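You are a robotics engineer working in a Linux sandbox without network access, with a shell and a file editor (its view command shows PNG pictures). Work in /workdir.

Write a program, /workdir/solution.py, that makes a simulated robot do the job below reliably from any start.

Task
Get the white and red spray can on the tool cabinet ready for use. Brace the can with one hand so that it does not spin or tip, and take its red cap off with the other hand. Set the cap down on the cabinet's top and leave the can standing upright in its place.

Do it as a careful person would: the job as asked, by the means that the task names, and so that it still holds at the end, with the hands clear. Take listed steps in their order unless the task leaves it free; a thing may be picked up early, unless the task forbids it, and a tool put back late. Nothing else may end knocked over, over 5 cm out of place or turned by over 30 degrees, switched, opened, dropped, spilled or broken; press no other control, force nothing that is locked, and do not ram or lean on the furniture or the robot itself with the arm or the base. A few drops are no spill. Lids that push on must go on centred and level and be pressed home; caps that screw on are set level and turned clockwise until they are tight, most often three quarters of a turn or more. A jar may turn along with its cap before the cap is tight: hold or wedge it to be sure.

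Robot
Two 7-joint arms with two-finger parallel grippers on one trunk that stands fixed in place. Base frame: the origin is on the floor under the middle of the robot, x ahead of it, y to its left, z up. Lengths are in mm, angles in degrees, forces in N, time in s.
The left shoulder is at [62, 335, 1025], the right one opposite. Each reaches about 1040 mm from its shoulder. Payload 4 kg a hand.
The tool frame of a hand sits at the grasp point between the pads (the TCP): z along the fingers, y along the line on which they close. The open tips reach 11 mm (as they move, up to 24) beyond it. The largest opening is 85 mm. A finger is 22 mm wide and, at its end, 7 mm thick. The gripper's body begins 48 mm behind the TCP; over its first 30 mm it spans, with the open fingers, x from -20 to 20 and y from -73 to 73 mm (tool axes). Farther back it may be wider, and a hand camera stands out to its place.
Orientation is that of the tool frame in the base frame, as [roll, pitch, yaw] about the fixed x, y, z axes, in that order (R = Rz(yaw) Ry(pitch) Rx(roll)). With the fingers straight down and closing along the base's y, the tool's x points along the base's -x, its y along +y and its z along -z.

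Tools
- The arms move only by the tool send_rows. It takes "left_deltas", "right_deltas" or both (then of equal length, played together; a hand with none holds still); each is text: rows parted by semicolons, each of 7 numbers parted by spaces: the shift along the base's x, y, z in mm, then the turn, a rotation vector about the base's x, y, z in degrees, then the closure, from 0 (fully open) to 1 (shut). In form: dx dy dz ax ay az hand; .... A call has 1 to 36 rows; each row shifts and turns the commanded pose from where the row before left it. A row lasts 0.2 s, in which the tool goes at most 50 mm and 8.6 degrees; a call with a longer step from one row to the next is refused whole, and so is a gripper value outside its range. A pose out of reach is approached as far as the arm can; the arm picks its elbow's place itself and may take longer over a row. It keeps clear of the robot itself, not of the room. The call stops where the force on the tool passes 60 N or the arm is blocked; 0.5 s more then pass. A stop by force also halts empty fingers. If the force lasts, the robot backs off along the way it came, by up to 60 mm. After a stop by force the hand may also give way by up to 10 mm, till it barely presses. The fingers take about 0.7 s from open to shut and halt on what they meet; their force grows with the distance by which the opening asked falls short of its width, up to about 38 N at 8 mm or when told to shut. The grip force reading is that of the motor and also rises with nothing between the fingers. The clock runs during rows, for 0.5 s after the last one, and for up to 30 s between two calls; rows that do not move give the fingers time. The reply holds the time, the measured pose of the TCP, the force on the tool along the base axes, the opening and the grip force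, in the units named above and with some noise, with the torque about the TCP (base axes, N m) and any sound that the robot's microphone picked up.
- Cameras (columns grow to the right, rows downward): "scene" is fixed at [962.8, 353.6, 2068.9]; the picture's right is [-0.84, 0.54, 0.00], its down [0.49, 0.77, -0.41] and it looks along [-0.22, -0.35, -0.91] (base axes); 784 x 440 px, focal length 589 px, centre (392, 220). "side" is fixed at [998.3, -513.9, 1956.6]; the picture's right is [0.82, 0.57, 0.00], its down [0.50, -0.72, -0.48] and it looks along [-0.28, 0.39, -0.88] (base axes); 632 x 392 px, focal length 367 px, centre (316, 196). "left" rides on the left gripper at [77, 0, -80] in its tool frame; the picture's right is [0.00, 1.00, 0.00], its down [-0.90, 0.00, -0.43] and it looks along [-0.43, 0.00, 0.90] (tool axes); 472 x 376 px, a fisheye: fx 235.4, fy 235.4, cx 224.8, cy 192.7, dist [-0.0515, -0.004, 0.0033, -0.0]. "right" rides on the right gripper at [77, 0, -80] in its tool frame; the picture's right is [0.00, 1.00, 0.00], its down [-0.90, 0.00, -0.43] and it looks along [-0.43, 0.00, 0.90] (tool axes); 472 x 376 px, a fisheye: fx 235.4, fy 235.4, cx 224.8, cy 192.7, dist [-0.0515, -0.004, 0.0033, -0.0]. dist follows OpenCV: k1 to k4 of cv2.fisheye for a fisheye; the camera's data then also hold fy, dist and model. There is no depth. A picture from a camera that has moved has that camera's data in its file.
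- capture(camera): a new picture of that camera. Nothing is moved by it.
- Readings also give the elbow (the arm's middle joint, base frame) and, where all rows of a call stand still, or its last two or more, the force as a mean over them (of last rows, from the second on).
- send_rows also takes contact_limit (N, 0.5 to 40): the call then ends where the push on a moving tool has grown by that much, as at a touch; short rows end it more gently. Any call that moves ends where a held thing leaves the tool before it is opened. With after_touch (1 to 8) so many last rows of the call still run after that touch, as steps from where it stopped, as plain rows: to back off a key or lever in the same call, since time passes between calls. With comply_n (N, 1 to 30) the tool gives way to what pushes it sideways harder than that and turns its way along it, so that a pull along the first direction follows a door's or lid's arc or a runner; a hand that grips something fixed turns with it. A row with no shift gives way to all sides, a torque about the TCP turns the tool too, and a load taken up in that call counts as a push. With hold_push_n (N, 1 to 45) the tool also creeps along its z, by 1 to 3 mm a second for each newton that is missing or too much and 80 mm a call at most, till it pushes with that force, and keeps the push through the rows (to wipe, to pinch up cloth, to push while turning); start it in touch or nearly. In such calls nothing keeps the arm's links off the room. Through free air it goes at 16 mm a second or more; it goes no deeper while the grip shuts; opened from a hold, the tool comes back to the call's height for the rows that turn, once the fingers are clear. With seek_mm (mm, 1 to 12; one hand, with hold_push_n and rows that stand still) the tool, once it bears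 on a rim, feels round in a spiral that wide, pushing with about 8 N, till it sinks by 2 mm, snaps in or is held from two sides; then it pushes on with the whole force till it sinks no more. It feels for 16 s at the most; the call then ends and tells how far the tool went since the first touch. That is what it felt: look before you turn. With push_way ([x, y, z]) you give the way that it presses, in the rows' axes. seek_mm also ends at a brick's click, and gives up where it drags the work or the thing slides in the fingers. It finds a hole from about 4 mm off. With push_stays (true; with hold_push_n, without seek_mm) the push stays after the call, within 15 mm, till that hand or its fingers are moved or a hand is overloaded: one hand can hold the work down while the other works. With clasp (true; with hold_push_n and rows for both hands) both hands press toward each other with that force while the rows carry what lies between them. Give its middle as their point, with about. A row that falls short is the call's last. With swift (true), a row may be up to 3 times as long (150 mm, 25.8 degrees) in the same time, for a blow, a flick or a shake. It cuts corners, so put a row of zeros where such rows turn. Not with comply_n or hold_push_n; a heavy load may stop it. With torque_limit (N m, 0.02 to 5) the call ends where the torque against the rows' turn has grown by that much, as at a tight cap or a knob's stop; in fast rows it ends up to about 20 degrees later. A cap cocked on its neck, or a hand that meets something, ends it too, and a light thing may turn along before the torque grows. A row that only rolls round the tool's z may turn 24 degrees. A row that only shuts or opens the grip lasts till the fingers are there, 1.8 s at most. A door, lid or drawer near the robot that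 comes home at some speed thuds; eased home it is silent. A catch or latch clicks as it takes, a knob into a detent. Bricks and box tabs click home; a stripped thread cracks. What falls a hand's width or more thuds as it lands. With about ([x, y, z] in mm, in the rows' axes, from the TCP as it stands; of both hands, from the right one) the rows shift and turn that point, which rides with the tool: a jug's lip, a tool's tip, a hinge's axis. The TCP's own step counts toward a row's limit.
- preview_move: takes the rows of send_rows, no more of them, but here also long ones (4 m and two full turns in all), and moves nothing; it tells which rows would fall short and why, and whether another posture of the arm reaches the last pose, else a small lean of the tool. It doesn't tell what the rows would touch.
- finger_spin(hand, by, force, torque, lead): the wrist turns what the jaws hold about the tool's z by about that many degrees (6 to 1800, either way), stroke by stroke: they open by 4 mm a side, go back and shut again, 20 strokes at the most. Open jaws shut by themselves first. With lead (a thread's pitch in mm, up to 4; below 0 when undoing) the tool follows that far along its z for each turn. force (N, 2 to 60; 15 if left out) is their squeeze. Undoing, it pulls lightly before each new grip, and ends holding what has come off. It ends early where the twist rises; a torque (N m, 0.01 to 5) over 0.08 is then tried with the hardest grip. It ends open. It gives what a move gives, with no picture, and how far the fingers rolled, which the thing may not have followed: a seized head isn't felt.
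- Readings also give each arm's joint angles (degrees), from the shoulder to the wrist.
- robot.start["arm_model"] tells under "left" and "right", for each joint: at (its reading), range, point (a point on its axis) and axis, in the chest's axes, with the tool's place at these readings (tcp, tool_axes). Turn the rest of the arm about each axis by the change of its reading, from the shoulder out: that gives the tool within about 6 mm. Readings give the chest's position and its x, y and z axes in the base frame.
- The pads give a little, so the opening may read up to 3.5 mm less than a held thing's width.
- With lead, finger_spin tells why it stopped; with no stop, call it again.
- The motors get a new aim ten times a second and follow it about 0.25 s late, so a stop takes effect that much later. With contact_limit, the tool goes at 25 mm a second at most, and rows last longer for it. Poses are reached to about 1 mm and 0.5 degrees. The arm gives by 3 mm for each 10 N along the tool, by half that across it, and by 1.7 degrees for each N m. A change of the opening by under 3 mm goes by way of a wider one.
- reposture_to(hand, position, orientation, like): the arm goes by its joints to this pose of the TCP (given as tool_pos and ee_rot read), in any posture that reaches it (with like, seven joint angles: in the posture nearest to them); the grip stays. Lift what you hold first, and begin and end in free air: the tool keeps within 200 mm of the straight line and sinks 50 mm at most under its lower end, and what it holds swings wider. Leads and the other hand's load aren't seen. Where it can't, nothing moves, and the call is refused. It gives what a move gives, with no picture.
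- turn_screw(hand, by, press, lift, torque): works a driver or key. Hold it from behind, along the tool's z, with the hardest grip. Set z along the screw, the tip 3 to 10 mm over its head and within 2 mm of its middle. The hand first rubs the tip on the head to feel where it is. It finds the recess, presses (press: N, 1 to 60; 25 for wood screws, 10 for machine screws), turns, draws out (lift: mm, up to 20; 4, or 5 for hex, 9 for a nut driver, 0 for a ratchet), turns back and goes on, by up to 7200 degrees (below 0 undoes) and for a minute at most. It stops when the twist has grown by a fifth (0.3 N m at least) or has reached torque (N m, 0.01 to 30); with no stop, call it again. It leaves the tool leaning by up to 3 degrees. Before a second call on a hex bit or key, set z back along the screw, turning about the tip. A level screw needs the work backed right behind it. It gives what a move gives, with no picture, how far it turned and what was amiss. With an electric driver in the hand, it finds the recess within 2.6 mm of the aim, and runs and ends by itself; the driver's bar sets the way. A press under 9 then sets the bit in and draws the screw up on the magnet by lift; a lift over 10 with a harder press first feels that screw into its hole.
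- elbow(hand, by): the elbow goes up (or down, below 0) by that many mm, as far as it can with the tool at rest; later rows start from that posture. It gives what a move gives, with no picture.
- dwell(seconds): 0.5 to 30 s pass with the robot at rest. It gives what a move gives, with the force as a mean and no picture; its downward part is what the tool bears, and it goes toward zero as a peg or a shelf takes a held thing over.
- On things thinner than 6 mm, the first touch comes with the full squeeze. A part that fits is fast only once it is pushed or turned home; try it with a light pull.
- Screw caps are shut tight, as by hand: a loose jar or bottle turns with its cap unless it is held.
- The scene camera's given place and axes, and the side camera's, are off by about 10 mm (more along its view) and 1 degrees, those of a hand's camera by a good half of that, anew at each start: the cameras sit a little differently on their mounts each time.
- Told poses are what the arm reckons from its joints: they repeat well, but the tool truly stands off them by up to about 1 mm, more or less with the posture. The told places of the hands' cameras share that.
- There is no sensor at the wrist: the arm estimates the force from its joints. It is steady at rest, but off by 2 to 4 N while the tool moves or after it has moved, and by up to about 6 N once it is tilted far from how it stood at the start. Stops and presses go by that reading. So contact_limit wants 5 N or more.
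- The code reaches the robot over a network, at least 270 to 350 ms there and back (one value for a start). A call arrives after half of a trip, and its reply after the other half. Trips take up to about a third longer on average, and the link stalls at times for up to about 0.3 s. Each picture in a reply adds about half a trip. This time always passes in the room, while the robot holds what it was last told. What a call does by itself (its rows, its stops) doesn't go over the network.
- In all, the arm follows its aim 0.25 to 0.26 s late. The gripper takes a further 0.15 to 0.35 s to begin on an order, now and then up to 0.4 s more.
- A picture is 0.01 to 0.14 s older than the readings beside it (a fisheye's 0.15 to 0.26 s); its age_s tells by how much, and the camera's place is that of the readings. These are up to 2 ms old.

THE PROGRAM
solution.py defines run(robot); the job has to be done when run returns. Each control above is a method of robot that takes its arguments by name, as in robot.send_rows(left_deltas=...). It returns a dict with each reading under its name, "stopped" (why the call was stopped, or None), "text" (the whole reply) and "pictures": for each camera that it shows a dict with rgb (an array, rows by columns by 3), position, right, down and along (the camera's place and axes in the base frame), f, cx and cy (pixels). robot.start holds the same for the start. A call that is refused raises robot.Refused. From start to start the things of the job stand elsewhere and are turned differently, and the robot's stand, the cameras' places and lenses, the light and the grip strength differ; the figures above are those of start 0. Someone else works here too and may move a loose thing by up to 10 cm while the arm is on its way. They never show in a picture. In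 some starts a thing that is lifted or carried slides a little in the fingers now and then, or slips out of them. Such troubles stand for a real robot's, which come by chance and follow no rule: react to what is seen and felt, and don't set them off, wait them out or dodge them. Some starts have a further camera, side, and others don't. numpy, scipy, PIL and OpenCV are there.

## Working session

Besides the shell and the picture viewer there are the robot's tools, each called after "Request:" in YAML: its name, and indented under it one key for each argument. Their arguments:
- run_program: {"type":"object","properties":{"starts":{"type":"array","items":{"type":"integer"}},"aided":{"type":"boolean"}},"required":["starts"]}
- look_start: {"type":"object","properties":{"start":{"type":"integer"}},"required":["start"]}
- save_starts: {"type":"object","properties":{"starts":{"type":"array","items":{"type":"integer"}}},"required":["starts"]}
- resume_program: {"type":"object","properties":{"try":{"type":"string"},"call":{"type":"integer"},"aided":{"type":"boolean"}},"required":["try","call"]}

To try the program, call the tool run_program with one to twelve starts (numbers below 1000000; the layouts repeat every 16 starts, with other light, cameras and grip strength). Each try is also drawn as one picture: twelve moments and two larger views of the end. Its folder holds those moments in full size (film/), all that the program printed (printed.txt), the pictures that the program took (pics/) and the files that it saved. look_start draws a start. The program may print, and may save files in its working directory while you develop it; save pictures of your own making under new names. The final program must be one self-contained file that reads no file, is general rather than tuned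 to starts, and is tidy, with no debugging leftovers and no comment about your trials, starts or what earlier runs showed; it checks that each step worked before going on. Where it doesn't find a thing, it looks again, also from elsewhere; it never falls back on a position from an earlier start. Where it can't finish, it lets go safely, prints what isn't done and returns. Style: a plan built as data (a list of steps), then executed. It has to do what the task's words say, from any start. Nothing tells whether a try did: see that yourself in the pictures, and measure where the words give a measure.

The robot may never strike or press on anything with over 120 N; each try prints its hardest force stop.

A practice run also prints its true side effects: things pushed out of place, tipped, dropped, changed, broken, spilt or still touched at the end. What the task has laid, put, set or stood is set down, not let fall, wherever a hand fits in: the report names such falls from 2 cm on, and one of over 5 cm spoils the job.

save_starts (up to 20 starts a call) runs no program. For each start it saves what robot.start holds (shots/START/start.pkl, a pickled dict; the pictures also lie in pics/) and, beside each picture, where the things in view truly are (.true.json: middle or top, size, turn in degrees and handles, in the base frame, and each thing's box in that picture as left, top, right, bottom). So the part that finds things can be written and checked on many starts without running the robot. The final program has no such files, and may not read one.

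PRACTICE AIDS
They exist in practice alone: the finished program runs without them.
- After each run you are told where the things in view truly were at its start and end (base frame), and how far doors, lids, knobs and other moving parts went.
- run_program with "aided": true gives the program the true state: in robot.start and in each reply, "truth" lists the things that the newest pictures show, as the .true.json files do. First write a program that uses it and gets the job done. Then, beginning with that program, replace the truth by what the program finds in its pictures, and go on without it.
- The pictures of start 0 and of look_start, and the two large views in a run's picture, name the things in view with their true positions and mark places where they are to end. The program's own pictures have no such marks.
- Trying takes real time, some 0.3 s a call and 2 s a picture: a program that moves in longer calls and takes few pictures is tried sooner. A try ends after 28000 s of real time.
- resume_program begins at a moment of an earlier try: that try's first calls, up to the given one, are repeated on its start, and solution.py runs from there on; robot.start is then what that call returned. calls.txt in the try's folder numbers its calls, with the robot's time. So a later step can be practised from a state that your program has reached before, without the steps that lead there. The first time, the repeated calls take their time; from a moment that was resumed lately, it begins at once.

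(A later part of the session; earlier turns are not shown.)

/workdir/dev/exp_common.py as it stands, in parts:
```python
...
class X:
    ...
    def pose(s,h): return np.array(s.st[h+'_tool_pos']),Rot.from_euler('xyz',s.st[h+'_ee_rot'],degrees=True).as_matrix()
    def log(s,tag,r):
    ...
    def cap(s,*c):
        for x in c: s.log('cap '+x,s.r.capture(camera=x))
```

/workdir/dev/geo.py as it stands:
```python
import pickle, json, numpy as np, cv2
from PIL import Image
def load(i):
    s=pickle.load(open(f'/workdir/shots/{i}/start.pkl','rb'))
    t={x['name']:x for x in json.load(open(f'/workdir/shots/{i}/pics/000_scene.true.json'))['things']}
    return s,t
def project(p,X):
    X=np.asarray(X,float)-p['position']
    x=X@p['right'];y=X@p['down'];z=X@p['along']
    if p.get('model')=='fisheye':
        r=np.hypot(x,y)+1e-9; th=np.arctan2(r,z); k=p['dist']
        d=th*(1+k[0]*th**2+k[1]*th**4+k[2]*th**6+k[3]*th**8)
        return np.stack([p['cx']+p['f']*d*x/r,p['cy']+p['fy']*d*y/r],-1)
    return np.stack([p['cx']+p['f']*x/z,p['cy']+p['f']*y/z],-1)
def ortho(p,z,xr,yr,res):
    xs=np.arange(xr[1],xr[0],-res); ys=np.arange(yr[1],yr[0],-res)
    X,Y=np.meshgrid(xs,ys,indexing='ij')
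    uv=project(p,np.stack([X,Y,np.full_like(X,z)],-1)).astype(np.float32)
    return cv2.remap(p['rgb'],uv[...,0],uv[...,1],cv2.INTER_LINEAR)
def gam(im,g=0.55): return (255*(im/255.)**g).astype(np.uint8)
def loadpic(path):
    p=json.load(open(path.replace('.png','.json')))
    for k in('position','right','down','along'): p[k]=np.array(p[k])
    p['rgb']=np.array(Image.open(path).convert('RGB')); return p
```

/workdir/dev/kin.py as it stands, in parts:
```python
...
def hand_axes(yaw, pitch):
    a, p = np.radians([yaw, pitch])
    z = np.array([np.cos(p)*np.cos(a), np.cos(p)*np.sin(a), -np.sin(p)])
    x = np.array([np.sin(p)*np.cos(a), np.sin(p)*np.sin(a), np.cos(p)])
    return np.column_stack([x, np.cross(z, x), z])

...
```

```bash
cd /workdir && cat > src/20_arm.py <<'EOF'


# ---------------------------------------------------------------- the arms and their room

class Arm:
    """The kinematics of one arm, from the model that the robot gives."""

    def __init__(self, start, hand):
        model, chest, axes = start["arm_model"][hand], np.array(start["chest position"]), np.array(start["chest axes"])
        self.zero, self.limits = np.array(model["at"]), np.array(model["range"])
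        self.points = chest + model["point"] @ axes
        self.axes = np.array([unit(axis) for axis in model["axis"] @ axes])
        self.tool = Pose(chest + model["tcp"] @ axes, Rotation.from_matrix((model["tool_axes"] @ axes).T).as_matrix())
        self.shoulder = self.points[1]

    def forward(self, joints):
        """The tool's pose, and a point and the axis of each joint."""
        turn, shift, points, axes = np.eye(3), np.zeros(3), [], []
        for point, axis, angle in zip(self.points, self.axes, np.radians(joints - self.zero)):
            points.append(turn @ point + shift)
            axes.append(turn @ axis)
            turn = turn @ cv2.Rodrigues(axis * angle)[0]
            shift = points[-1] - turn @ point
        return Pose(turn @ self.tool.position + shift, turn @ self.tool.axes), np.array(points), np.array(axes)

    def solve(self, pose, joints, free=np.ones(7)):
        """The posture that the free joints come to on their way to a pose, and by how much it falls short."""
        for _ in range(30):
            tool, points, axes = self.forward(joints)
            miss = np.r_[pose.position - tool.position, HAND_LENGTH * cv2.Rodrigues(pose.axes @ tool.axes.T)[0].ravel()]
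            short = np.linalg.norm(miss)
            if short < 0.3:
                break
            jacobian = np.vstack([np.cross(axes, tool.position - points).T, HAND_LENGTH * axes.T]) * free
            change = jacobian.T @ np.linalg.solve(jacobian @ jacobian.T + (25 + 5 * short) * np.eye(6), miss)
            joints = np.clip(joints + np.degrees(change) / max(1, 3 * np.abs(change).max()), *self.limits.T)
        return joints, short

    def spare_reach(self, pose):
        return WRIST_REACH - np.linalg.norm(wrist(pose) - self.shoulder)
EOF
cat > /tmp/t_first.py <<'EOF'
import sys,numpy as np,cv2
sys.path.insert(0,'/workdir/dev')
from geo import *
from kin import hand_axes
from collections import namedtuple
from scipy.spatial.transform import Rotation
Pose=namedtuple('Pose','position axes'); HAND_LENGTH=310
def unit(v): return v/np.linalg.norm(v)
exec(open('/workdir/src/20_arm.py').read())
np.set_printoptions(precision=0,suppress=True,linewidth=200)
rows=[]
for i in range(76):
    s,t=load(i); can=np.array(t['penetrating oil can']['centre']); wall=t['tool cabinet top']['top'][1]+480
    for h,sg in(('left',1),('right',-1)):
        a=Arm(s,h); q0=np.array(s[h+'_joint angles'])
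        w=np.array([420,310*sg,1470]); d=can-w; R=hand_axes(np.clip(np.degrees(np.arctan2(d[1],d[0])),-50,50),40)
        P=Pose(w+310*R[:,2],R)
        q,e=a.solve(P,np.array([0,10,0,75,0,45,0.]),np.array([1,1,0,1,1,1,1]))
        T=[a.forward(q0+(q-q0)*u) for u in np.linspace(0,1,30)]
        tcp=np.array([x[0].position for x in T]); el=np.array([x[1][3] for x in T]); wr=np.array([x[1][5] for x in T])
        u=unit(tcp[-1]-tcp[0]); dev=np.linalg.norm(np.cross(tcp-tcp[0],u),axis=1).max()
        r=[dev,(wall-el[0,1]),(wall-el[:,1]).min(),(wall-wr[:,1]).min(),(wall-tcp[:,1]).min(),(tcp[:,1]*sg).min(),tcp[:,2].min(),e]
        rows.append(r)
        if dev>150 or r[2]<110 or r[3]<130 or r[4]<150 or r[5]<60 or r[6]<1180 or e>1: print(i,h,np.array(r),q0,q)
print(np.min(rows,0),np.max(rows,0))
EOF
python3 /tmp/t_first.py
```

```text
1 right [  34.  733.  733.  528.  528.   28. 1225.    0.] [ 44.  20.  -0.  46.   0. 113. 136.] [  3.   6.   0.  79. -39.  62.  55.]
3 right [  41.  816.  816.  621.  610.   60. 1223.    0.] [ 38.  15.  -2.  54.   1. 111. 140.] [  3.   7.   0.  79. -37.  60.  52.]
4 left [  68.  309.  161.  127.  135.  273. 1232.    0.] [ -96.  -18.  -61.   75.  -18.  113. -151.] [ 3.  6.  0. 79. -7. 45.  9.]
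4 right [  31.  710.  710.  500.  499.   -1. 1226.    0.] [ 46.  24.  -0.  41.   0. 115. 134.] [  3.   6.   0.  79. -39.  62.  55.]
7 right [  34.  738.  738.  534.  534.   34. 1224.    0.] [ 43.  20.  -0.  48.   0. 113. 137.] [  3.   6.   0.  79. -39.  62.  55.]
10 left [  39.  228.  160.  143.  146.  292. 1232.    0.] [ -64.   -9.  -48.   77.   -7.  109. -166.] [ 3.  6.  0. 79. -2. 45.  2.]
10 right [  33.  725.  725.  522.  521.   21. 1226.    0.] [ 45.  21.   2.  45.  -1. 114. 136.] [  3.   6.   0.  79. -39.  62.  55.]
11 left [  35.  264.  167.  190.  371.   33. 1225.    0.] [ 43.  20.   0.  48.   0. 113. 137.] [  3.   7.   0.  79. -39.  62.  55.]
15 right [  38.  759.  759.  562.  554.   54. 1223.    0.] [ 40.  16.  -2.  53.   0. 111. 139.] [  3.   6.   0.  79. -39.  62.  55.]
17 right [  35.  741.  741.  540.  538.   38. 1224.    0.] [ 43.  19.   0.  49.  -0. 112. 137.] [  3.   6.   0.  79. -39.  62.  55.]
20 right [  32.  715.  715.  508.  508.    8. 1226.    0.] [ 46.  23.   1.  42.  -1. 114. 135.] [  3.   7.   0.  79. -39.  62.  55.]
23 left [  52.   78.   78.  183.  183.  210. 1232.    0.] [ 82. -13.  59.  77.  12. 110. 161.] [  3.   7.   0.  79. -17.  47.  22.]
23 right [  32.  716.  716.  507.  507.    7. 1226.    0.] [ 45.  23.  -1.  42.   0. 115. 134.] [  3.   7.   0.  79. -39.  62.  55.]
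25 left [  37.  313.  217.  240.  422.   45. 1241.    0.] [ 43.  20.   3.  43.  -1. 117. 139.] [  3.   6.   0.  79. -39.  62.  55.]
26 right [  33.  723.  723.  516.  517.   17. 1225.    0.] [ 45.  22.   0.  44.   0. 114. 135.] [  3.   6.   0.  79. -39.  62.  55.]
27 left [  35.  262.  167.  190.  371.   31. 1225.    0.] [ 42.  20.  -3.  47.   1. 113. 136.] [  3.   6.   0.  79. -39.  62.  55.]
33 right [  34.  731.  731.  529.  528.   28. 1225.    0.] [ 45.  20.   2.  46.  -1. 113. 137.] [  3.   6.   0.  79. -39.  62.  55.]
35 right [  39.  797.  797.  597.  594.   44. 1224.    0.] [ 42.  18.  -0.  50.   0. 112. 138.] [  3.   7.   0.  79. -37.  60.  52.]
36 right [  33.  728.  728.  522.  521.   21. 1226.    0.] [ 44.  21.  -1.  45.   0. 113. 136.] [  3.   7.   0.  79. -39.  62.  55.]
39 right [  34.  730.  730.  525.  525.   25. 1225.    0.] [ 44.  21.  -0.  46.   0. 113. 136.] [  3.   7.   0.  79. -39.  62.  55.]
42 right [  32.  709.  709.  499.  499.   -1. 1226.    0.] [ 46.  24.  -0.  40.   0. 115. 134.] [  3.   7.   0.  79. -39.  62.  55.]
43 left [  35.  261.  167.  190.  371.   46. 1224.    0.] [ 47.  18.   8.  50.  -3. 112. 140.] [  3.   6.   0.  79. -39.  62.  55.]
47 left [  67.  109.  109.  190.  280.  153. 1232.    0.] [ 85.  -9.  49.  77.   7. 108. 146.] [  3.   7.   0.  79. -20.  48.  26.]
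49 right [  34.  736.  736.  531.  531.   31. 1225.    0.] [ 43.  20.  -1.  47.   0. 113. 136.] [  3.   6.   0.  79. -39.  62.  55.]
51 right [  39.  797.  797.  596.  593.   43. 1224.    0.] [ 42.  18.  -0.  50.   0. 112. 138.] [  3.   7.   0.  79. -37.  60.  52.]
52 right [  37.  752.  752.  554.  548.   48. 1224.    0.] [ 41.  17.  -1.  51.   0. 112. 138.] [  3.   6.   0.  79. -39.  62.  55.]
53 right [  42.  804.  804.  606.  601.   51. 1224.    0.] [ 40.  17.  -1.  52.   0. 111. 138.] [  3.   7.   0.  79. -35.  58.  48.]
54 left [  42.  230.  167.  190.  364.   55. 1223.    0.] [ 34.  16. -10.  53.   3. 111. 138.] [  3.   6.   0.  79. -38.  60.  53.]
55 left [  64.  107.  107.  190.  264.  172. 1229.    0.] [ 66. -10.  34.  79.   6. 109. 150.] [  3.   7.   0.  79. -17.  47.  22.]
55 right [  36.  747.  747.  548.  545.   45. 1224.    0.] [ 42.  18.   0.  50.   0. 112. 138.] [  3.   6.   0.  79. -39.  62.  55.]
57 left [  42.  270.  217.  240.  422.   59. 1222.    0.] [ 30.  15. -14.  55.   4. 110. 137.] [  3.   6.   0.  79. -39.  62.  55.]
58 left [  61.   91.   91.  190.  208.  204. 1231.    0.] [ 74. -12.  38.  80.   8. 109. 147.] [ 3.  6.  0. 79. -2. 45.  2.]
58 right [  32.  720.  720.  514.  513.   13. 1226.    0.] [ 46.  22.   1.  44.  -0. 114. 136.] [  3.   7.   0.  79. -39.  62.  55.]
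59 left [  35.  262.  167.  190.  371.   29. 1224.    0.] [ 41.  20.  -5.  47.   2. 113. 135.] [  3.   6.   0.  79. -39.  62.  55.]
63 right [  39.  767.  767.  572.  559.   59. 1223.    0.] [ 38.  15.  -2.  54.   1. 111. 140.] [  3.   7.   0.  79. -39.  62.  55.]
65 left [  81.   74.   74.  190.  244.  170. 1263.    0.] [ 83. -14.  43.  72.  11. 118. 144.] [  3.   7.   0.  79. -14.  46.  18.]
65 right [  36.  751.  751.  552.  547.   47. 1224.    0.] [ 41.  18.  -0.  51.   0. 112. 138.] [  3.   7.   0.  79. -39.  62.  55.]
68 right [  36.  745.  745.  544.  541.   41. 1224.    0.] [ 42.  18.  -0.  49.   0. 112. 138.] [  3.   7.   0.  79. -39.  62.  55.]
69 right [  43.  806.  806.  608.  603.   53. 1223.    0.] [ 40.  17.  -1.  52.   0. 111. 139.] [  3.   7.   0.  79. -35.  58.  48.]
71 left [  53.   75.   75.  180.  181.  210. 1232.    0.] [ 81. -14.  58.  77.  12. 110. 160.] [  3.   6.   0.  79. -17.  47.  22.]
71 right [  36.  746.  746.  546.  543.   43. 1224.    0.] [ 42.  18.  -0.  50.   0. 112. 138.] [  3.   6.   0.  79. -39.  62.  55.]
74 right [  33.  724.  724.  519.  518.   18. 1226.    0.] [ 45.  22.   1.  45.  -0. 114. 136.] [  3.   6.   0.  79. -39.  62.  55.]
[  25.   74.   74.  127.  135.   -1. 1222.    0.] [  81.  964.  878.  820.  739.  292. 1263.    0.]
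```

```bash
cd /workdir && mkdir -p old && mv src/10_vision.py src/20_arm.py old/ && cat > src/main.py <<'EOF'
"""Uncap the spray can on the tool cabinet: one hand braces the can, the other pulls off the cap and sets it down.

Lengths are in mm, angles in degrees and forces in N. Places are given in the robot's base frame.
"""
from collections import namedtuple
from functools import lru_cache
from itertools import product

import cv2
import numpy as np
from scipy.optimize import least_squares
from scipy.spatial.distance import cdist
from scipy.spatial.transform import Rotation

HANDS = ("left", "right")
UP = np.array([0.0, 0.0, 1.0])

# The things.
RADIUS = 33                         # of the can and of its cap
CAP_HEIGHT = 46
CAP_FILLET = 4
CAP_SEAT = 153                      # from the can's foot up to the centre of its cap
RIM_SIZE = np.array([452, 672])     # the rim round the cabinet's top
RIM_HEIGHT = 8
CLUTTER_SIZE = (48, 70)             # radius and height kept free round anything else on the top
CABINET_HEIGHTS = (800, 1100)       # between which the top is looked for

# The robot.
HAND_LENGTH = 310                   # from the wrist to the grasp point
WRIST_REACH = 722                   # from the shoulder to the wrist
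FOREARM_RADIUS = 50
HAND_BOXES = np.array([             # opposite corners in the tool frame
    [(-11, -60, -27), (11, 60, 17)],        # fingers
    [(-14, -74, -95), (14, 74, -27)],       # their links
    [(-20, -56, -90), (20, 56, -30)],       # knuckles and palm
    [(-38, -38, -260), (38, 38, -85)],      # body
    [(-50, -50, -360), (50, 50, -260)],     # wrist
    [(38, -15, -117), (100, 15, -84)],      # camera
    [(30, -46, -172), (72, 46, -148)],      # sensor bar
    [(-55, -14, -120), (-30, 14, -84)],     # connector
], float)

# The way of working.
BRACE_WAY = ((130, 100), (80, 0), (0, 0))   # the stations of an approach: how far back, how far up
CAP_WAY = ((50, 70), (0, 0))
LIFT = 45                           # takes the cap clear of the nozzle
CLEARANCE = 8
ATTEMPTS = 6


class Trouble(Exception):
    """A step did not go as planned."""


# ---------------------------------------------------------------- geometry

Pose = namedtuple("Pose", "position axes")


def unit(vector):
    return vector / np.linalg.norm(vector)


def bearing(start, end):
    return np.degrees(np.arctan2(end[1] - start[1], end[0] - start[0]))


def hand_axes(heading, pitch, roll=0):
    """The tool's axes with its camera on top and its fingers pointing `pitch` below the horizon."""
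    return Rotation.from_euler("ZYZ", [heading, 90 + pitch, 180 + roll], degrees=True).as_matrix()


def wrist(pose):
    return pose.position - HAND_LENGTH * pose.axes[:, 2]


def turn_between(start, end):
    return Rotation.from_matrix(end.axes @ start.axes.T).as_rotvec(degrees=True)


def path(stations, pace):
    """Poses along straight lines from the first station on, at most `pace` mm and 6 degrees apart."""
    poses = []
    for start, end in zip(stations, stations[1:]):
        shift, turn = end.position - start.position, turn_between(start, end)
        count = int(max(np.linalg.norm(shift) / pace, np.linalg.norm(turn) / 6)) + 1
        for part in np.arange(1, count + 1) / count:
            axes = Rotation.from_rotvec(part * turn, degrees=True).as_matrix() @ start.axes
            poses.append(Pose(start.position + part * shift, axes))
    return poses


class Grasp(namedtuple("Grasp", "hand heading pitch height short")):
    """A hold on something round and upright: `height` above its foot, and `short` of its axis."""

    def pose(self, foot, back=0, up=0):
        axes = hand_axes(self.heading, self.pitch)
        return Pose(foot + (self.height + up) * UP - (self.short + back) * np.cross(UP, axes[:, 1]), axes)


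def column(foot, radius, height):
    """Points that outline an upright cylinder."""
    ring = [(radius * np.cos(a), radius * np.sin(a)) for a in np.radians(np.arange(0, 360, 30))]
    return foot + [(x, y, z) for x, y in ring + [(0, 0)] for z in np.linspace(0, height, int(height / 20) + 2)]


def lattice(low, high):
    return list(product(*(np.linspace(a, b, int((b - a) / 26) + 2) for a, b in zip(low, high))))


HAND_POINTS = np.vstack([lattice(*box) for box in HAND_BOXES])


def hand_points(pose):
    return pose.position + HAND_POINTS @ pose.axes.T


def hand_gap(pose, points):
    """The distance between a hand and the nearest of the points."""
    local = ((points - pose.position) @ pose.axes)[:, None]
    outside = np.maximum(np.maximum(HAND_BOXES[:, 0] - local, local - HAND_BOXES[:, 1]), 0)
    return np.sqrt((outside ** 2).sum(axis=-1).min(initial=1e6))


class Arm:
    """The kinematics of one arm, from the model that the robot gives."""

    def __init__(self, start, hand):
        model, chest, axes = start["arm_model"][hand], np.array(start["chest position"]), np.array(start["chest axes"])
        self.zero, self.limits = np.array(model["at"]), np.array(model["range"])
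        self.points = chest + model["point"] @ axes
        self.axes = np.array([unit(axis) for axis in model["axis"] @ axes])
        self.tool = Pose(chest + model["tcp"] @ axes, Rotation.from_matrix((model["tool_axes"] @ axes).T).as_matrix())
        self.shoulder = self.points[1]

    def forward(self, joints):
        """The tool's pose, and a point and the axis of each joint."""
        turn, shift, points, axes = np.eye(3), np.zeros(3), [], []
        for point, axis, angle in zip(self.points, self.axes, np.radians(joints - self.zero)):
            points.append(turn @ point + shift)
            axes.append(turn @ axis)
            turn = turn @ cv2.Rodrigues(axis * angle)[0]
            shift = points[-1] - turn @ point
        return Pose(turn @ self.tool.position + shift, turn @ self.tool.axes), np.array(points), np.array(axes)

    def solve(self, pose, joints, free=np.ones(7)):
        """The posture that the free joints come to on their way to a pose, and by how much it falls short."""
        for _ in range(30):
            tool, points, axes = self.forward(joints)
            miss = np.r_[pose.position - tool.position, HAND_LENGTH * cv2.Rodrigues(pose.axes @ tool.axes.T)[0].ravel()]
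            short = np.linalg.norm(miss)
            if short < 0.5:
                break
            jacobian = np.vstack([np.cross(axes, tool.position - points).T, HAND_LENGTH * axes.T]) * free
            change = jacobian.T @ np.linalg.solve(jacobian @ jacobian.T + (25 + 5 * short) * np.eye(6), miss)
            joints = np.clip(joints + np.degrees(change) / max(1, 3 * np.abs(change).max()), *self.limits.T)
        return joints, short

    def forearm(self, joints):
        """Points from the elbow to the wrist."""
        points = self.forward(joints)[1]
        return np.linspace(points[3], points[5], 8)

    def body(self, joints):
        """Points that outline the hand and the forearm."""
        tube = self.forearm(joints)[:-1, None] + FOREARM_RADIUS * np.vstack([np.eye(3), -np.eye(3)])
        return np.vstack([hand_points(self.forward(joints)[0]), *tube])

    def spare_reach(self, pose):
        return WRIST_REACH - np.linalg.norm(wrist(pose) - self.shoulder)

    def lookout(self, target, roll=0):
        """A pose high in front of the shoulder from which the hand's camera faces the target."""
        place = self.shoulder * [1, 0.925, 1] + [360, 0, 445]
        axes = hand_axes(np.clip(bearing(place, target), -50, 50), 40, roll)
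        return Pose(place + HAND_LENGTH * axes[:, 2], axes)

    def elbow_up(self, pose):
        """The posture for a pose in which the upper arm is not twisted and the elbow stands on top."""
        return self.solve(pose, np.array([0, 10, 0, 75, 0, 45, 0.0]), free=np.arange(7) != 2)[0]


# ---------------------------------------------------------------- seeing

class View:
    """A picture and its camera. `error` is the camera's mounting error: shift, then turn, in its own axes."""

    def __init__(self, picture, error=np.zeros(6)):
        axes = np.column_stack([picture["right"], picture["down"], picture["along"]])
        self.picture = picture
        self.origin = np.array(picture["position"]) + axes @ error[:3]
        self.axes = axes @ Rotation.from_rotvec(error[3:6]).as_matrix()
        self.focal = np.array([picture["f"], picture.get("fy", picture["f"])])
        self.centre = np.array([picture["cx"], picture["cy"]])
        self.angles = np.linspace(0, 1.5, 600)
        if picture.get("model") == "fisheye":
            self.radii = self.angles * np.polyval([*picture["dist"][::-1], 1], self.angles ** 2)
        else:
            self.radii = np.tan(self.angles)

    def image(self, blur):
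        return cv2.GaussianBlur(self.picture["rgb"].astype(np.float32), (0, 0), blur)

    def pixels(self, points):
        local = (points - self.origin) @ self.axes
        off = np.linalg.norm(local[..., :2], axis=-1) + 1e-9
        radius = np.interp(np.arctan2(off, local[..., 2]), self.angles, self.radii, right=99)
        return self.centre + self.focal * local[..., :2] * (radius / off)[..., None]

    def rays(self, pixels):
        flat = (pixels - self.centre) / self.focal
        radius = np.linalg.norm(flat, axis=-1, keepdims=True) + 1e-9
        angle = np.interp(radius, self.radii, self.angles)
        return np.concatenate([flat / radius * np.sin(angle), np.cos(angle)], axis=-1) @ self.axes.T

    def at_height(self, pixels, height):
        rays = self.rays(pixels)
        return self.origin + rays * (height - self.origin[2]) / np.minimum(rays[..., 2:], -1e-3)

    def colours(self, points):
        """The colours seen at a two-dimensional array of points; NaN outside the picture."""
        uv = self.pixels(points).astype(np.float32)
        return cv2.remap(self.image(0.6), uv[..., 0], uv[..., 1], cv2.INTER_LINEAR, borderValue=(np.nan,) * 3)


def red_outlines(view):
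    """The outlines of the red patches, in pixels, traced where the redness has fallen to half."""
    zoom = 3
    red, green, blue = cv2.split(cv2.resize(view.image(0.6), None, fx=zoom, fy=zoom, interpolation=cv2.INTER_CUBIC))
    redness = red - np.maximum(green, blue) - np.maximum(green - blue, 0)
    near = np.ones((4 * zoom + 1,) * 2, np.uint8)
    core = cv2.dilate((redness > 0.35 * red + 5).astype(np.uint8), near)
    above_half = (redness > 0.5 * cv2.dilate(redness, near)) & (redness > 0.12 * red + 4)
    contours, _ = cv2.findContours(core & (above_half | (redness > 0.55 * red + 5)), cv2.RETR_EXTERNAL,
                                   cv2.CHAIN_APPROX_NONE)
    large = [c for c in contours if cv2.contourArea(c) > 90 * zoom ** 2]
    return [(c[:: max(1, len(c) // 90), 0] + 0.5) / zoom - 0.5 for c in large]


def cap_misfit(view, rays, centre, axis):
    """By how many pixels each ray misses the outline of a cap with this centre and axis."""
    offset = view.origin - centre
    depths = -(rays @ offset)[:, None] + np.linspace(-42, 42, 57)
    points = offset + rays[:, None] * depths[..., None]
    along = points @ axis
    across = np.sqrt(np.maximum((points ** 2).sum(-1) - along ** 2, 0))
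    fillet = np.where(along > 0, CAP_FILLET, 1.0)
    radial, axial = across - RADIUS + fillet, np.abs(along) - CAP_HEIGHT / 2 + fillet
    gap = np.hypot(np.maximum(radial, 0), np.maximum(axial, 0)) + np.minimum(np.maximum(radial, axial), 0)
    return (gap - fillet).min(axis=1) * view.focal[0] / np.linalg.norm(offset)


def fit_cap(view, outline):
    """The centre of the upright cap that best explains an outline, and the share of it that is explained."""
    rays = view.rays(outline)
    middle = unit(rays.mean(axis=0))
    centre = view.origin + middle * RADIUS / np.linalg.norm(np.cross(rays, middle), axis=1).mean()
    for scale in (3.0, 0.5):
        fit = least_squares(lambda c: cap_misfit(view, rays, c, UP), centre, loss="cauchy", f_scale=scale,
                            diff_step=1e-4, max_nfev=25)
        centre = fit.x
    return centre, np.mean(np.abs(fit.fun) < 1.0)


def find_cap(view, lowest, highest):
    """The centre of the cap in front of the robot and between two heights, or None."""
    fits = [fit_cap(view, outline) for outline in red_outlines(view)]
    fits = [(centre, share) for centre, share in fits
            if share > 0.6 and lowest < centre[2] < highest and np.linalg.norm(centre[:2]) < 1400 and centre[0] > 400]
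    return max(fits, key=lambda fit: fit[1])[0] if fits else None


def find_top(views, foot):
    """The middle of the cabinet's top on which the can stands, told by its bluish rim."""
    cell = 4
    xs, ys = (foot[i] + np.arange(-RIM_SIZE[i] - 40, RIM_SIZE[i] + 41, cell) for i in (0, 1))
    grid = np.dstack(np.broadcast_arrays(xs[:, None], ys, foot[2] + RIM_HEIGHT))
    half = RIM_SIZE // (2 * cell)
    score = np.zeros(grid.shape[:2])
    for view in views:
        colour = np.log(view.colours(grid) + 8)
        tint = colour[..., 2] - colour[..., 0]
        for axis, window in enumerate([(2 * half[1], 1), (1, 2 * half[0])]):
            ridge = tint - np.maximum(np.roll(tint, 4, axis), np.roll(tint, -4, axis))
            line = cv2.blur(np.nan_to_num(np.clip(ridge, 0, 0.15)), window)
            score += np.roll(line, half[axis], axis) + np.roll(line, -half[axis], axis)
    score[(np.abs(grid - foot)[..., :2] > RIM_SIZE / 2 - RADIUS + 10).any(axis=-1)] = 0
    return grid[np.unravel_index(score.argmax(), score.shape)] - RIM_HEIGHT * UP


def find_clutter(view, top):
    """The feet of the other things on the top, told by their blue parts."""
    image = np.log(view.image(1.0) + 12)
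    tint = image[..., 2] - image[..., :2].mean(axis=-1)
    _, _, stats, centres = cv2.connectedComponentsWithStats((tint > np.median(tint) + 0.48).astype(np.uint8))
    faces = view.at_height(centres[1:][stats[1:, cv2.CC_STAT_AREA] > 30], top[2] + CLUTTER_SIZE[1] / 2)
    feet = [np.r_[face[:2] + 12 * unit(face[:2] - view.origin[:2]), top[2]] for face in faces]
    return [foot for foot in feet if (np.abs(foot - top)[:2] < RIM_SIZE / 2).all()]


def can_stands(view, foot, top):
    """Whether the can's white label is seen where it would be on the upright can."""
    label = view.colours(foot + np.arange(55, 105, 5)[:, None, None] * UP)
    mat = view.colours(top + np.array([list(product(range(-150, 151, 30), range(-270, 271, 30), [0]))]))
    return np.mean(label.min(axis=-1) > 1.5 * np.nanmedian(mat.min(axis=-1))) > 0.6


class Tracker:
    """A Kalman filter for the cap's centre and, per hand camera, its mounting error and how it widens outlines."""

    SLOTS = {"left": slice(3, 10), "right": slice(10, 17)}

    def __init__(self):
        camera = [3.5] * 3 + [np.radians(0.35)] * 3 + [0.5]
        self.state = np.zeros(17)
        self.spread = np.diag(np.r_[0, 0, 0, camera, camera] ** 2)

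    @property
    def centre(self):
        return self.state[:3].copy()

    def view(self, hand, picture):
        return View(picture, self.state[self.SLOTS[hand]])

    def restart(self, centre, axes):
        """Forget where the cap was along the first so many axes."""
        self.state[:axes] = centre[:axes]
        self.spread[:axes] = self.spread[:, :axes] = 0
        self.spread[range(axes), range(axes)] = 50 ** 2

    def update(self, hand, view, centre):
        """Take in a sighting of the cap, unless it contradicts the earlier ones. Tells whether it was taken."""
        def looks(seen_by, point):
            return np.r_[seen_by.pixels(point), view.focal[0] * RADIUS / np.linalg.norm(point - seen_by.origin)]

        def expected(state):
            error = state[self.SLOTS[hand]]
            return looks(View(view.picture, error), state[:3]) + [0, 0, error[6]]

        seen = looks(view, centre)
        noise = np.eye(3) * (0.5 ** 2 + (0.6 * seen[2] / RADIUS) ** 2)
        state = self.state
        for _ in range(3):
            guess = expected(state)
            slope = np.column_stack([(expected(state + step) - guess) / 1e-4 for step in 1e-4 * np.eye(len(state))])
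            surprise = seen - guess - slope @ (self.state - state)
            weight = np.linalg.inv(slope @ self.spread @ slope.T + noise)
            gain = self.spread @ slope.T @ weight
            state = self.state + gain @ surprise
        if surprise @ weight @ surprise > 5 ** 2:
            return False
        self.state, self.spread = state, self.spread - gain @ slope @ self.spread
        return True


# ---------------------------------------------------------------- choosing grasps and places

def worry(margin, wanted):
    """The cost of a margin that is smaller than wanted; endless where there is none."""
    return np.inf if margin <= 0 else (1 - min(margin / wanted, 1)) ** 2


@lru_cache(maxsize=None)
def gap_between_hands(angle, pitch):
    """How near the hand that goes for the cap comes to the bracing one, with their headings `angle` apart."""
    brace = brace_grasp(None, 0).pose(np.zeros(3))
    poses = [cap_grasp(None, angle, pitch).pose(np.zeros(3), *np.multiply(CAP_WAY[0], part)) for part in (0, 0.4, 1)]
    return min(min(hand_gap(pose, hand_points(brace)), hand_gap(brace, hand_points(pose))) for pose in poses)


def brace_grasp(hand, heading):
    return Grasp(hand, heading, pitch=1, height=69, short=4)


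def cap_grasp(hand, heading, pitch):
    return Grasp(hand, heading, pitch, height=CAP_SEAT + 5, short=0)


class Planner:
    """Tries out grasps and ways on a model of the arms and of what stands round them."""

    def __init__(self, arms, joints, top, can, clutter):
        self.arms, self.joints, self.top, self.can, self.clutter_feet = arms, joints, top, can, clutter
        self.clutter = np.vstack([np.empty((0, 3))] + [column(foot, *CLUTTER_SIZE) for foot in clutter])
        self.left_limit = top[1] + RIM_SIZE[1] / 2 + 35     # for elbows and wrists, as a wall stands beside the cabinet

    def follow(self, hand, joints, stations, *obstacles):
        """The arm's posture after a way; None if it can't follow it or comes too near to something."""
        if joints is None:
            return None
        arm, points = self.arms[hand], np.vstack([self.clutter, *obstacles])
        for pose in path([arm.forward(joints)[0], *stations], 25):
            joints, short = arm.solve(pose, joints)
            forearm = arm.forearm(joints)
            gap = min(hand_gap(pose, points), cdist(forearm, points).min(initial=1000) - FOREARM_RADIUS)
            if short > 1 or gap < CLEARANCE or forearm[:, 1].max() > self.left_limit or forearm[0, 2] < self.top[2] + 100:
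                return None
        return joints

    def cost(self, grasp, foot, stations):
        """How awkward a grasp is for its own arm."""
        arm, poses = self.arms[grasp.hand], [grasp.pose(foot, *station) for station in stations]
        reach = worry(min(map(arm.spare_reach, poses)), 30)
        wall = worry(self.left_limit - max(wrist(pose)[1] for pose in poses), 50)
        if reach + wall == np.inf:
            return np.inf
        clutter = worry(min(hand_gap(pose, self.clutter) for pose in poses) - CLEARANCE, 30)
        return reach + wall + clutter + ((grasp.heading - bearing(arm.shoulder, foot)) / 100) ** 2

    def rate(self, grasps, foot, stations):
        rated = [(self.cost(grasp, foot, stations), grasp) for grasp in grasps]
        return [(cost, grasp) for cost, grasp in rated if cost < np.inf]

    def grasps(self):
        """The best pair of grasps: one that braces the can, and one that pulls off its cap."""
        headings, pairs = range(-90, 91, 3), []
        for bracing, taking in (HANDS, HANDS[::-1]):
            braces = self.rate([brace_grasp(bracing, heading) for heading in headings], self.can, BRACE_WAY)
            takes = self.rate([cap_grasp(taking, *angles) for angles in product(headings, (30, 35, 40, 45))],
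                              self.can, CAP_WAY + ((0, LIFT),))
            for (brace_cost, brace), (take_cost, take) in product(braces, takes):
                angle = (take.heading - brace.heading) * (1 if taking == "right" else -1)
                if angle > 0:
                    crowding = 2 * worry(gap_between_hands(angle, take.pitch) - CLEARANCE, 18)
                    pairs.append((brace_cost + take_cost + crowding + abs(take.pitch - 35) / 100, brace, take))
        can = column(self.can, RADIUS, CAP_SEAT + CAP_HEIGHT / 2)

        @lru_cache(maxsize=None)
        def reach(grasp, way, other):
            *stations, last = [grasp.pose(self.can, *station) for station in way]
            beside = self.arms["left" if grasp.hand == "right" else "right"].body(np.array(other))
            joints = self.follow(grasp.hand, self.joints[grasp.hand], stations, beside, can)
            return self.follow(grasp.hand, joints, [last], beside)

        for cost, brace, take in sorted(pair for pair in pairs if pair[0] < np.inf)[:400]:
            braced = reach(brace, BRACE_WAY, tuple(self.joints[take.hand]))
            if braced is not None and reach(take, CAP_WAY, tuple(braced)) is not None:
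                return brace, take
        raise Trouble("the two hands can't both get at the can")

    def place(self, hold, start, others):
        """Where to set the held cap down, as its foot and the grasp there. `others` are points to keep clear of."""
        half = RIM_SIZE / 2 - 70
        can, places = column(self.can, RADIUS, CAP_SEAT + 10), []
        for x, y in product(*(np.arange(-size, size, 20) for size in half)):
            foot = self.top + [x, y, 0]
            apart = min(np.linalg.norm(foot - other) for other in [self.can, *self.clutter_feet])
            cost = worry(apart - 105, 40) + worry(min(half - np.abs([x, y])) + 1, 60)
            cost += np.linalg.norm((foot - start.position)[:2]) / 250
            places += [(cost + abs(turn) / 100, x, y, turn) for turn in range(-45, 46, 15) if cost < np.inf]
        for _, x, y, turn in sorted(places):
            foot, grasp = self.top + [x, y, 0], hold._replace(heading=hold.heading + turn)
            down = grasp.pose(foot)
            above = grasp.pose(foot, up=start.position[2] - down.position[2])
            if (self.arms[hold.hand].spare_reach(above) > 10 and hand_gap(down, np.vstack([can, others])) > 20
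                    and cdist(others[:, :2], [foot[:2]]).min() > RADIUS + 20
                    and self.follow(hold.hand, self.follow(hold.hand, self.joints[hold.hand], [above], others),
                                    [down], others, can) is not None):
                return foot, grasp
        raise Trouble("there is no free place for the cap")
EOF
cat > dev/t_plan.py <<'EOF'
import sys,time; sys.path.insert(0,'/workdir/dev'); sys.path.insert(0,'/workdir/src')
from geo import load
import kin
from main import *
np.set_printoptions(precision=0,suppress=True,linewidth=200)
assert np.allclose(hand_axes(20,30),kin.hand_axes(20,30))
g=Grasp('left',0,30,0,10); print(g.pose(np.zeros(3)).position)
TAPE={0:(1016,-139),1:(966,-139),2:(963,-150),3:(1066,-95),4:(950,-195),5:(966,34),6:(1022,-200),7:(950,-150),8:(940,-200),9:(958,-150),10:(966,-115),11:(1066,-257),12:(1016,-153),13:(934,-200),14:(966,-32),15:(1150,-200)}
def trial(s,top,can,tape,verbose=True):
    arms={h:Arm(s,h) for h in HANDS}; J={h:arms[h].elbow_up(arms[h].lookout(can)) for h in HANDS}
    t0=time.time(); P=Planner(arms,J,top,can,[tape])
    try: b,k=P.grasps()
    except Trouble as e: return 'NOGRASP',None
    t1=time.time()
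    jb=P.follow(b.hand,J[b.hand],[b.pose(can,*x) for x in BRACE_WAY]); jk=P.follow(k.hand,J[k.hand],[k.pose(can,*x) for x in CAP_WAY+((0,LIFT),)])
    if jk is None: return 'NOLIFT',None
    P.joints={b.hand:jb,k.hand:jk}
    txt=f'{b.hand[0]} {b.heading} | {k.heading} p{k.pitch} gap {gap_between_hands(abs(k.heading-b.heading),k.pitch):.0f} reach {arms[b.hand].spare_reach(b.pose(can)):.0f} {arms[k.hand].spare_reach(k.pose(can,0,LIFT)):.0f} jb {jb} jk {jk}'
    try: foot,gr=P.place(k._replace(height=28),k.pose(can,0,LIFT),arms[b.hand].body(jb))
    except Trouble as e: return 'NOPLACE',txt
    return 'ok',txt+f' spot {(foot-can)[:2]} turn {gr.heading-k.heading} t {t1-t0:.1f} {time.time()-t1:.1f}'
if __name__=='__main__':
  for i in range(16):
    s,t=load(i); top=np.array(t['tool cabinet top']['top']); can=np.array(t['penetrating oil can']['centre']); can[2]=960
    print(i,can[:2],*trial(s,top,can,np.r_[TAPE[i],960.]))
EOF
python3 dev/t_plan.py
```

```text
[-10.  -0.   0.]
0 [920.  46.] ok r 57 | -36 p30 gap 17 reach 26 5 jb [  4.  75. -20.  36. -89.  44. 117.] jk [ 11.  55.  -1.  25. -29.  46.  35.] spot [  1. 128.] turn 0 t 0.1 0.2
1 [780. 206.] NOPLACE r 72 | -27 p35 gap 23 reach 57 138 jb [ 14.  70. -20.  50. -95.  47. 127.] jk [ -3.  27.  -7.  75. -35.  32.  48.]
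2 [857. 112.] ok r 57 | -42 p35 gap 23 reach 72 36 jb [   8.   67.  -19.   55. -109.   41.  138.] jk [  2.  45.  -6.  42. -34.  51.  49.] spot [-36. 132.] turn 0 t 0.1 0.0
3 [913. 202.] ok r 24 | -6 p40 gap 13 reach 26 15 jb [ 24.  80. -49.  37. -17. -30.  64.] jk [11. 49.  6. 30. -2. 51. -2.] spot [-62. 122.] turn -15 t 0.1 0.1
4 [767. 255.] NOPLACE r 78 | -18 p35 gap 20 reach 25 155 jb [ 19.  75. -19.  36. -86.  50. 114.] jk [ -5.  23.  -6.  81. -29.  26.  39.]
5 [934. 157.] ok r 15 | -21 p35 gap 8 reach 21 8 jb [ 32.  75. -12.  35. -43. -30.  51.] jk [  7.  53.   1.  26. -16.  48.  19.] spot [-123.  107.] turn 0 t 0.1 0.0
6 [ 811. -113.] ok l -57 | 42 p35 gap 23 reach 116 77 jb [   9.   62.  -17.   69. -120.   45.  149.] jk [  2.  37.  -6.  57. -38.  45.  54.] spot [  60. -113.] turn 0 t 0.1 0.1
7 [688. 216.] ok r 75 | -24 p35 gap 23 reach 126 218 jb [  14.   61.  -20.   71. -107.   50.  143.] jk [ -1.  13.  -3.  94. -43.  26.  54.] spot [203.  18.] turn 0 t 0.1 0.1
8 [812.  52.] ok r 54 | -45 p35 gap 23 reach 142 62 jb [   4.   59.  -16.   76. -122.   48.  152.] jk [  8.  40.  -4.  52. -37.  46.  51.] spot [ 49. 122.] turn 0 t 0.1 0.1
9 [ 751. -160.] NOPLACE l -60 | 39 p35 gap 23 reach 146 140 jb [  14.   58.  -16.   77. -127.   47.  156.] jk [ -3.  27.  -7.  75. -44.  40.  62.]
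10 [805. 280.] ok r 30 | 3 p45 gap 19 reach 67 79 jb [ 26.  77. -55.  53. -14. -42.  64.] jk [  8.  31.   3.  60.   7.  45. -12.] spot [   6. -206.] turn 0 t 0.1 0.0
11 [ 864. -214.] NOPLACE l -57 | 42 p35 gap 23 reach 31 33 jb [  19.   74.  -19.   39. -106.   32.  130.] jk [ -9.  47. -11.  39. -34.  57.  55.]
12 [754. -14.] ok l -51 | 48 p35 gap 23 reach 217 98 jb [   4.   52.  -12.   94. -132.   57.  162.] jk [ 12.  33.  -4.  64. -40.  41.  55.] spot [  87. -112.] turn 0 t 0.1 0.0
13 [766. -38.] ok l -51 | 48 p35 gap 23 reach 200 92 jb [   6.   53.  -13.   90. -133.   54.  161.] jk [  9.  34.  -5.  62. -41.  43.  57.] spot [   5. -148.] turn 0 t 0.1 0.0
14 [799.  21.] ok r 51 | -48 p35 gap 23 reach 172 62 jb [   3.   56.  -15.   83. -127.   51.  157.] jk [ 10.  40.  -4.  52. -38.  46.  52.] spot [ 52. 133.] turn 0 t 0.1 0.0
15 [798. 155.] ok r 63 | -36 p35 gap 23 reach 94 106 jb [  11.   64.  -18.   62. -110.   45.  141.] jk [ -1.  32.  -7.  66. -38.  39.  53.] spot [113.  99.] turn 15 t 0.1 0.1
```

```bash
cd /workdir && cat > /tmp/t_gap.py <<'EOF'
import sys; sys.path.insert(0,'/workdir/src')
from main import *
for hb in (69,80,92):
  print('brace height',hb,'  angles',list(range(0,125,8)))
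  for pitch in (30,35,40,45,50,55):
    out=[]
    for angle in range(0,125,8):
        brace=Grasp(None,0,1,hb,4).pose(np.zeros(3))
        poses=[cap_grasp(None,angle,pitch).pose(np.zeros(3),*np.multiply(CAP_WAY[0],p)) for p in (0,.4,1)]
        out.append(min(min(hand_gap(p,hand_points(brace)),hand_gap(brace,hand_points(p))) for p in poses))
    print(pitch,' '.join(f'{g:3.0f}' for g in out))
print(len(HAND_POINTS))
EOF
python3 /tmp/t_gap.py
```

```text
brace height 69   angles [0, 8, 16, 24, 32, 40, 48, 56, 64, 72, 80, 88, 96, 104, 112, 120]
30   0   0   0   0   2   2   0   0   0   3   8  13  21  23  23  24
35   0   0   0   5   5   8   3   3   4   3   8  13  20  23  23  24
40   0   0   0  13  13  12   6   6   4   4   8  13  20  23  23  24
45   8   8   8  15  17  15  10   6   5   7   8  13  19  24  23  25
50  16  16  16  20  22  19  14   8   7   7   8  13  19  24  24  25
55  25  25  25  27  26  22  17  10   8   8   9  13  19  24  24  25
brace height 80   angles [0, 8, 16, 24, 32, 40, 48, 56, 64, 72, 80, 88, 96, 104, 112, 120]
30   0   0   0   0   0   0   0   0   0   3   8  12  17  24  23  25
35   0   0   0   0   0   0   0   0   0   3   8  12  16  24  23  25
40   0   0   0   2   2   4   0   0   0   3   8  12  15  23  24  25
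45   0   0   0  10  10   9   2   2   2   3   8  12  15  21  24  25
50   5   5   5  13  15  14   7   6   4   4   8  12  14  20  24  25
55  14  14  14  17  20  17  11   6   5   7   8  12  14  18  24  25
brace height 92   angles [0, 8, 16, 24, 32, 40, 48, 56, 64, 72, 80, 88, 96, 104, 112, 120]
30   0   0   0   0   0   0   0   0   0   3   9  12  17  24  24  25
35   0   0   0   0   0   0   0   0   0   3   8  12  16  24  24  25
40   0   0   0   0   0   0   0   0   0   3   8  12  15  22  24  25
45   0   0   0   0   0   1   0   0   0   3   8  12  14  21  24  25
50   0   0   0   5   5   6   0   0   1   3   8  12  13  19  24  25
55   2   2   2  10  12  11   4   3   2   3   8  12  13  17  24  25
529
```

```bash
cd /workdir && python3 - <<'EOF'
import re
p='src/main.py'; s=open(p).read()
s=s.replace('''def gap_between_hands(angle, pitch):
    """How near the hand that goes for the cap comes to the bracing one, with their headings `angle` apart."""
    brace = brace_grasp(None, 0).pose(np.zeros(3))''','''def gap_between_hands(angle, height, pitch):
    """How near the hand that goes for the cap comes to the bracing one, with their headings `angle` apart."""
    brace = brace_grasp(None, 0, height).pose(np.zeros(3))''')
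s=s.replace('''def brace_grasp(hand, heading):
    return Grasp(hand, heading, pitch=1, height=69, short=4)''','''def brace_grasp(hand, heading, height):
    return Grasp(hand, heading, pitch=1, height=height, short=4)''')
s=s.replace('''braces = self.rate([brace_grasp(bracing, heading) for heading in headings], self.can, BRACE_WAY)
            takes = self.rate([cap_grasp(taking, *angles) for angles in product(headings, (30, 35, 40, 45))],''','''braces = self.rate([brace_grasp(bracing, *way) for way in product(headings, (69, 92))], self.can, BRACE_WAY)
            takes = self.rate([cap_grasp(taking, *way) for way in product(headings, range(30, 56, 5))],''')
s=s.replace('gap_between_hands(angle, take.pitch)','gap_between_hands(angle, brace.height, take.pitch)')
s=s.replace('''        clutter = worry(min(hand_gap(pose, self.clutter) for pose in poses) - CLEARANCE, 30)
        return reach + wall + clutter +''','''        clutter = worry(min(hand_gap(pose, self.clutter) for pose in poses) - CLEARANCE, 30)
        low = worry(grasp.height, 150) / 2
        return reach + wall + clutter + low +''')
s=s.replace('self.zero, self.limits = np.array(model["at"]), np.array(model["range"])','self.zero, self.limits = np.array(model["at"]), np.array(model["range"]) + [5, -5]')
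open(p,'w').write(s)
p='dev/t_plan.py'; s=open(p).read()
s=s.replace('gap_between_hands(abs(k.heading-b.heading),k.pitch)','gap_between_hands(abs(k.heading-b.heading),b.height,k.pitch)').replace("{b.heading} |","{b.heading} h{b.height} |")
s=s.replace("    P.joints={b.hand:jb,k.hand:jk}\n","    P.joints={b.hand:J[b.hand],k.hand:jk}\n    if P.follow(b.hand,jb,[b.pose(can,*x) for x in BRACE_WAY[::-1]]+[arms[b.hand].lookout(can)],arms[k.hand].body(jk)) is None: return 'NOOUT',None\n").replace("arms[b.hand].body(jb))","arms[b.hand].body(J[b.hand]))")
s=s.replace("g=Grasp('left',0,30,0,10); print(g.pose(np.zeros(3)).position)\n","")
open(p,'w').write(s)
EOF
python3 dev/t_plan.py
cat > /tmp/t_grid.py <<'EOF'
import sys; sys.path.insert(0,'/workdir/dev')
from t_plan import *
s,t=load(0)
for mx,my,tape in((917,20,(1016,-139)),(867,70,(966,34))):
    top=np.array([mx,my,960.]); print('top',top)
    for x in range(1040,mx-190,-35):
        line=''
        for y in range(my+290,my-300,-36):
            if np.hypot(x-tape[0],y-tape[1])<80: line+='  t  '; continue
            r,txt=trial(s,top,np.array([x,y,960.]),np.r_[tape,960.])
            line+= (txt[0]+txt.split('gap ')[1].split()[0].rjust(2)+('*' if int(txt.split(' p')[1][:2])>40 else ' ')+' ') if r=='ok' else r[2:6].ljust(5)
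        print(x,line,flush=True)
EOF
time python3 /tmp/t_grid.py
```

```text
0 [920.  46.] ok r 57 h69 | -36 p30 gap 17 reach 26 5 jb [  4.  75. -20.  36. -89.  44. 117.] jk [ 11.  55.  -1.  25. -29.  46.  35.] spot [ -59. -132.] turn 0 t 0.2 0.1
1 [780. 206.] ok r 78 h92 | -27 p35 gap 24 reach 30 138 jb [ 14.  72. -18.  38. -85.  54. 112.] jk [ -3.  27.  -7.  75. -35.  32.  48.] spot [  -9. -152.] turn 0 t 0.6 0.0
2 [857. 112.] ok r 60 h92 | -45 p35 gap 24 reach 60 29 jb [   8.   67.  -19.   51. -100.   42.  129.] jk [  1.  47.  -6.  38. -35.  55.  51.] spot [-36. 132.] turn 0 t 0.2 0.0
3 [913. 202.] ok r 24 h69 | -6 p40 gap 13 reach 26 15 jb [ 24.  80. -49.  37. -17. -30.  64.] jk [11. 49.  6. 30. -2. 51. -2.] spot [ -42. -138.] turn 0 t 0.1 0.1
4 [767. 255.] ok r 27 h69 | -3 p50 gap 23 reach 107 83 jb [ 26.  71. -50.  66. -18. -53.  58.] jk [ 8. 28.  2. 61.  2. 51. -4.] spot [  54. -141.] turn 0 t 0.2 0.0
5 [934. 157.] ok r 15 h69 | -21 p35 gap 8 reach 21 8 jb [ 32.  75. -12.  35. -43. -30.  51.] jk [  7.  53.   1.  26. -16.  48.  19.] spot [-123.  -73.] turn 0 t 0.1 0.1
6 [ 811. -113.] ok l -60 h92 | 45 p35 gap 24 reach 105 70 jb [   8.   61.  -18.   66. -112.   45.  141.] jk [  1.  38.  -7.  55. -39.  48.  57.] spot [ 40. 167.] turn -15 t 0.2 0.1
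7 [688. 216.] ok r 81 h92 | -24 p35 gap 24 reach 98 218 jb [ 13.  62. -20.  63. -95.  54. 131.] jk [ -1.  13.  -3.  94. -43.  26.  54.] spot [  83. -142.] turn 0 t 0.2 0.0
8 [812.  52.] ok r 57 h92 | -48 p35 gap 24 reach 130 55 jb [   3.   58.  -17.   73. -114.   48.  144.] jk [  7.  41.  -5.  50. -38.  49.  54.] spot [ 49. 122.] turn 0 t 0.2 0.1
9 [ 751. -160.] ok l -63 h92 | 42 p35 gap 24 reach 135 133 jb [  12.   58.  -17.   74. -119.   46.  148.] jk [ -5.  28.  -7.  73. -46.  43.  65.] spot [ 70. 204.] turn 0 t 0.2 0.1
10 [805. 280.] ok r 30 h69 | 0 p50 gap 23 reach 67 54 jb [ 26.  77. -55.  53. -14. -42.  64.] jk [ 6. 34.  2. 51.  2. 55. -5.] spot [   6. -146.] turn 0 t 0.2 0.1
11 [ 864. -214.] ok l -57 h92 | 45 p30 gap 24 reach 30 42 jb [  19.   72.  -19.   39. -103.   31.  126.] jk [-12.  47. -14.  43. -41.  54.  64.] spot [  7. 168.] turn 0 t 0.1 0.0
12 [754. -14.] ok r 51 h92 | -54 p35 gap 24 reach 222 79 jb [   1.   49.  -12.   95. -128.   57.  158.] jk [ 12.  36.  -4.  58. -42.  47.  58.] spot [ 67. 128.] turn 0 t 0.2 0.0
13 [766. -38.] ok l -54 h92 | 51 p35 gap 24 reach 189 85 jb [   4.   52.  -14.   87. -126.   53.  155.] jk [  7.  35.  -5.  60. -42.  47.  60.] spot [   5. -148.] turn 0 t 0.2 0.0
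14 [799.  21.] ok r 54 h92 | -51 p35 gap 24 reach 160 55 jb [   2.   55.  -15.   80. -120.   50.  150.] jk [  9.  41.  -4.  49. -39.  50.  55.] spot [ 52. 133.] turn 0 t 0.2 0.0
15 [798. 155.] ok r 69 h92 | -36 p35 gap 24 reach 69 106 jb [ 10.  66. -18.  54. -97.  48. 127.] jk [ -1.  32.  -7.  66. -38.  39.  53.] spot [  53. -161.] turn 0 t 0.1 0.1
top [917.  20. 960.]
1040 GRAS GRAS GRAS GRAS GRAS GRAS GRAS GRAS GRAS GRAS GRAS   t    t    t    t  GRAS GRAS 
1005 GRAS GRAS GRAS GRAS GRAS GRAS GRAS GRAS GRAS GRAS GRAS   t    t    t    t  GRAS GRAS 
970 GRAS GRAS GRAS GRAS GRAS GRAS GRAS GRAS GRAS GRAS GRAS   t    t    t    t  GRAS GRAS 
935 GRAS GRAS GRAS r 8  r 8  r 9  r11  r11  r 9  GRAS OUT  l11  l 8  l 8  OUT  GRAS GRAS 
900 GRAS r13  r13  r13  r21  r24  r24  r24  r24  r21  OUT  l24  l24  l21  l13  l13  l13  
865 OUT  OUT  OUT  r19* r23  r24  r24  r24  r24  r24  l24  l24  l24  l24  l24  l24  OUT  
830 r23* OUT  r23* r23* r24  r24  r24  r24  r24  r24  l24  l24  l24  l24  l24  l24  l24  
795 r23* r23* r23* r24  r24  r24  r24  r24  r24  r24  l24  l24  l24  l24  l24  l24  l24  
760 r23* r23* r23* r24  r24  r24  r24  r24  r24  r24  l24  l24  l24  l24  l24  l24  l24  
top [867.  70. 960.]
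1040 GRAS GRAS GRAS GRAS GRAS GRAS GRAS GRAS GRAS   t  GRAS GRAS GRAS GRAS GRAS GRAS GRAS 
1005 GRAS GRAS GRAS GRAS GRAS GRAS GRAS GRAS   t    t    t  GRAS GRAS GRAS GRAS GRAS GRAS 
970 GRAS GRAS GRAS GRAS GRAS GRAS GRAS   t    t    t    t    t  GRAS GRAS GRAS GRAS GRAS 
935 GRAS GRAS GRAS GRAS r 8  r 8  r 8  GRAS   t    t    t    t  GRAS l 8  l 8  l 8  l 8  
900 GRAS GRAS GRAS r13  r13  r17  r20  r12    t    t    t  r21  l20  l21  l21  l21  OUT  
865 GRAS GRAS OUT  OUT  r19* r24  r24  r24  r24  r24  r24  r24  r24  l24  l24  l24  l24  
830 OUT  OUT  OUT  OUT  r22  r24  r24  r24  r24  r24  r24  l24  l24  l24  l24  l24  l24  
795 r23* r23* r23* r23* r24  r24  r24  r24  r24  l24  l24  l24  l24  l24  l24  l24  l24  
760 OUT  r23* r23* r24  r24  r24  r24  r24  r24  l24  l24  l24  l24  l24  l24  l24  l24  
725 r23* r23* r23* r24  r24  r24  r24  r24  r24  l24  l24  l24  l24  l24  l24  l24  l24  
690 r23* OUT  r24  r24  r24  r24  r24  r24  r24  l24  l24  l24  l24  l24  l24  l24  l24  
real	0m56.072s
user	0m56.130s
sys	0m0.048s
```

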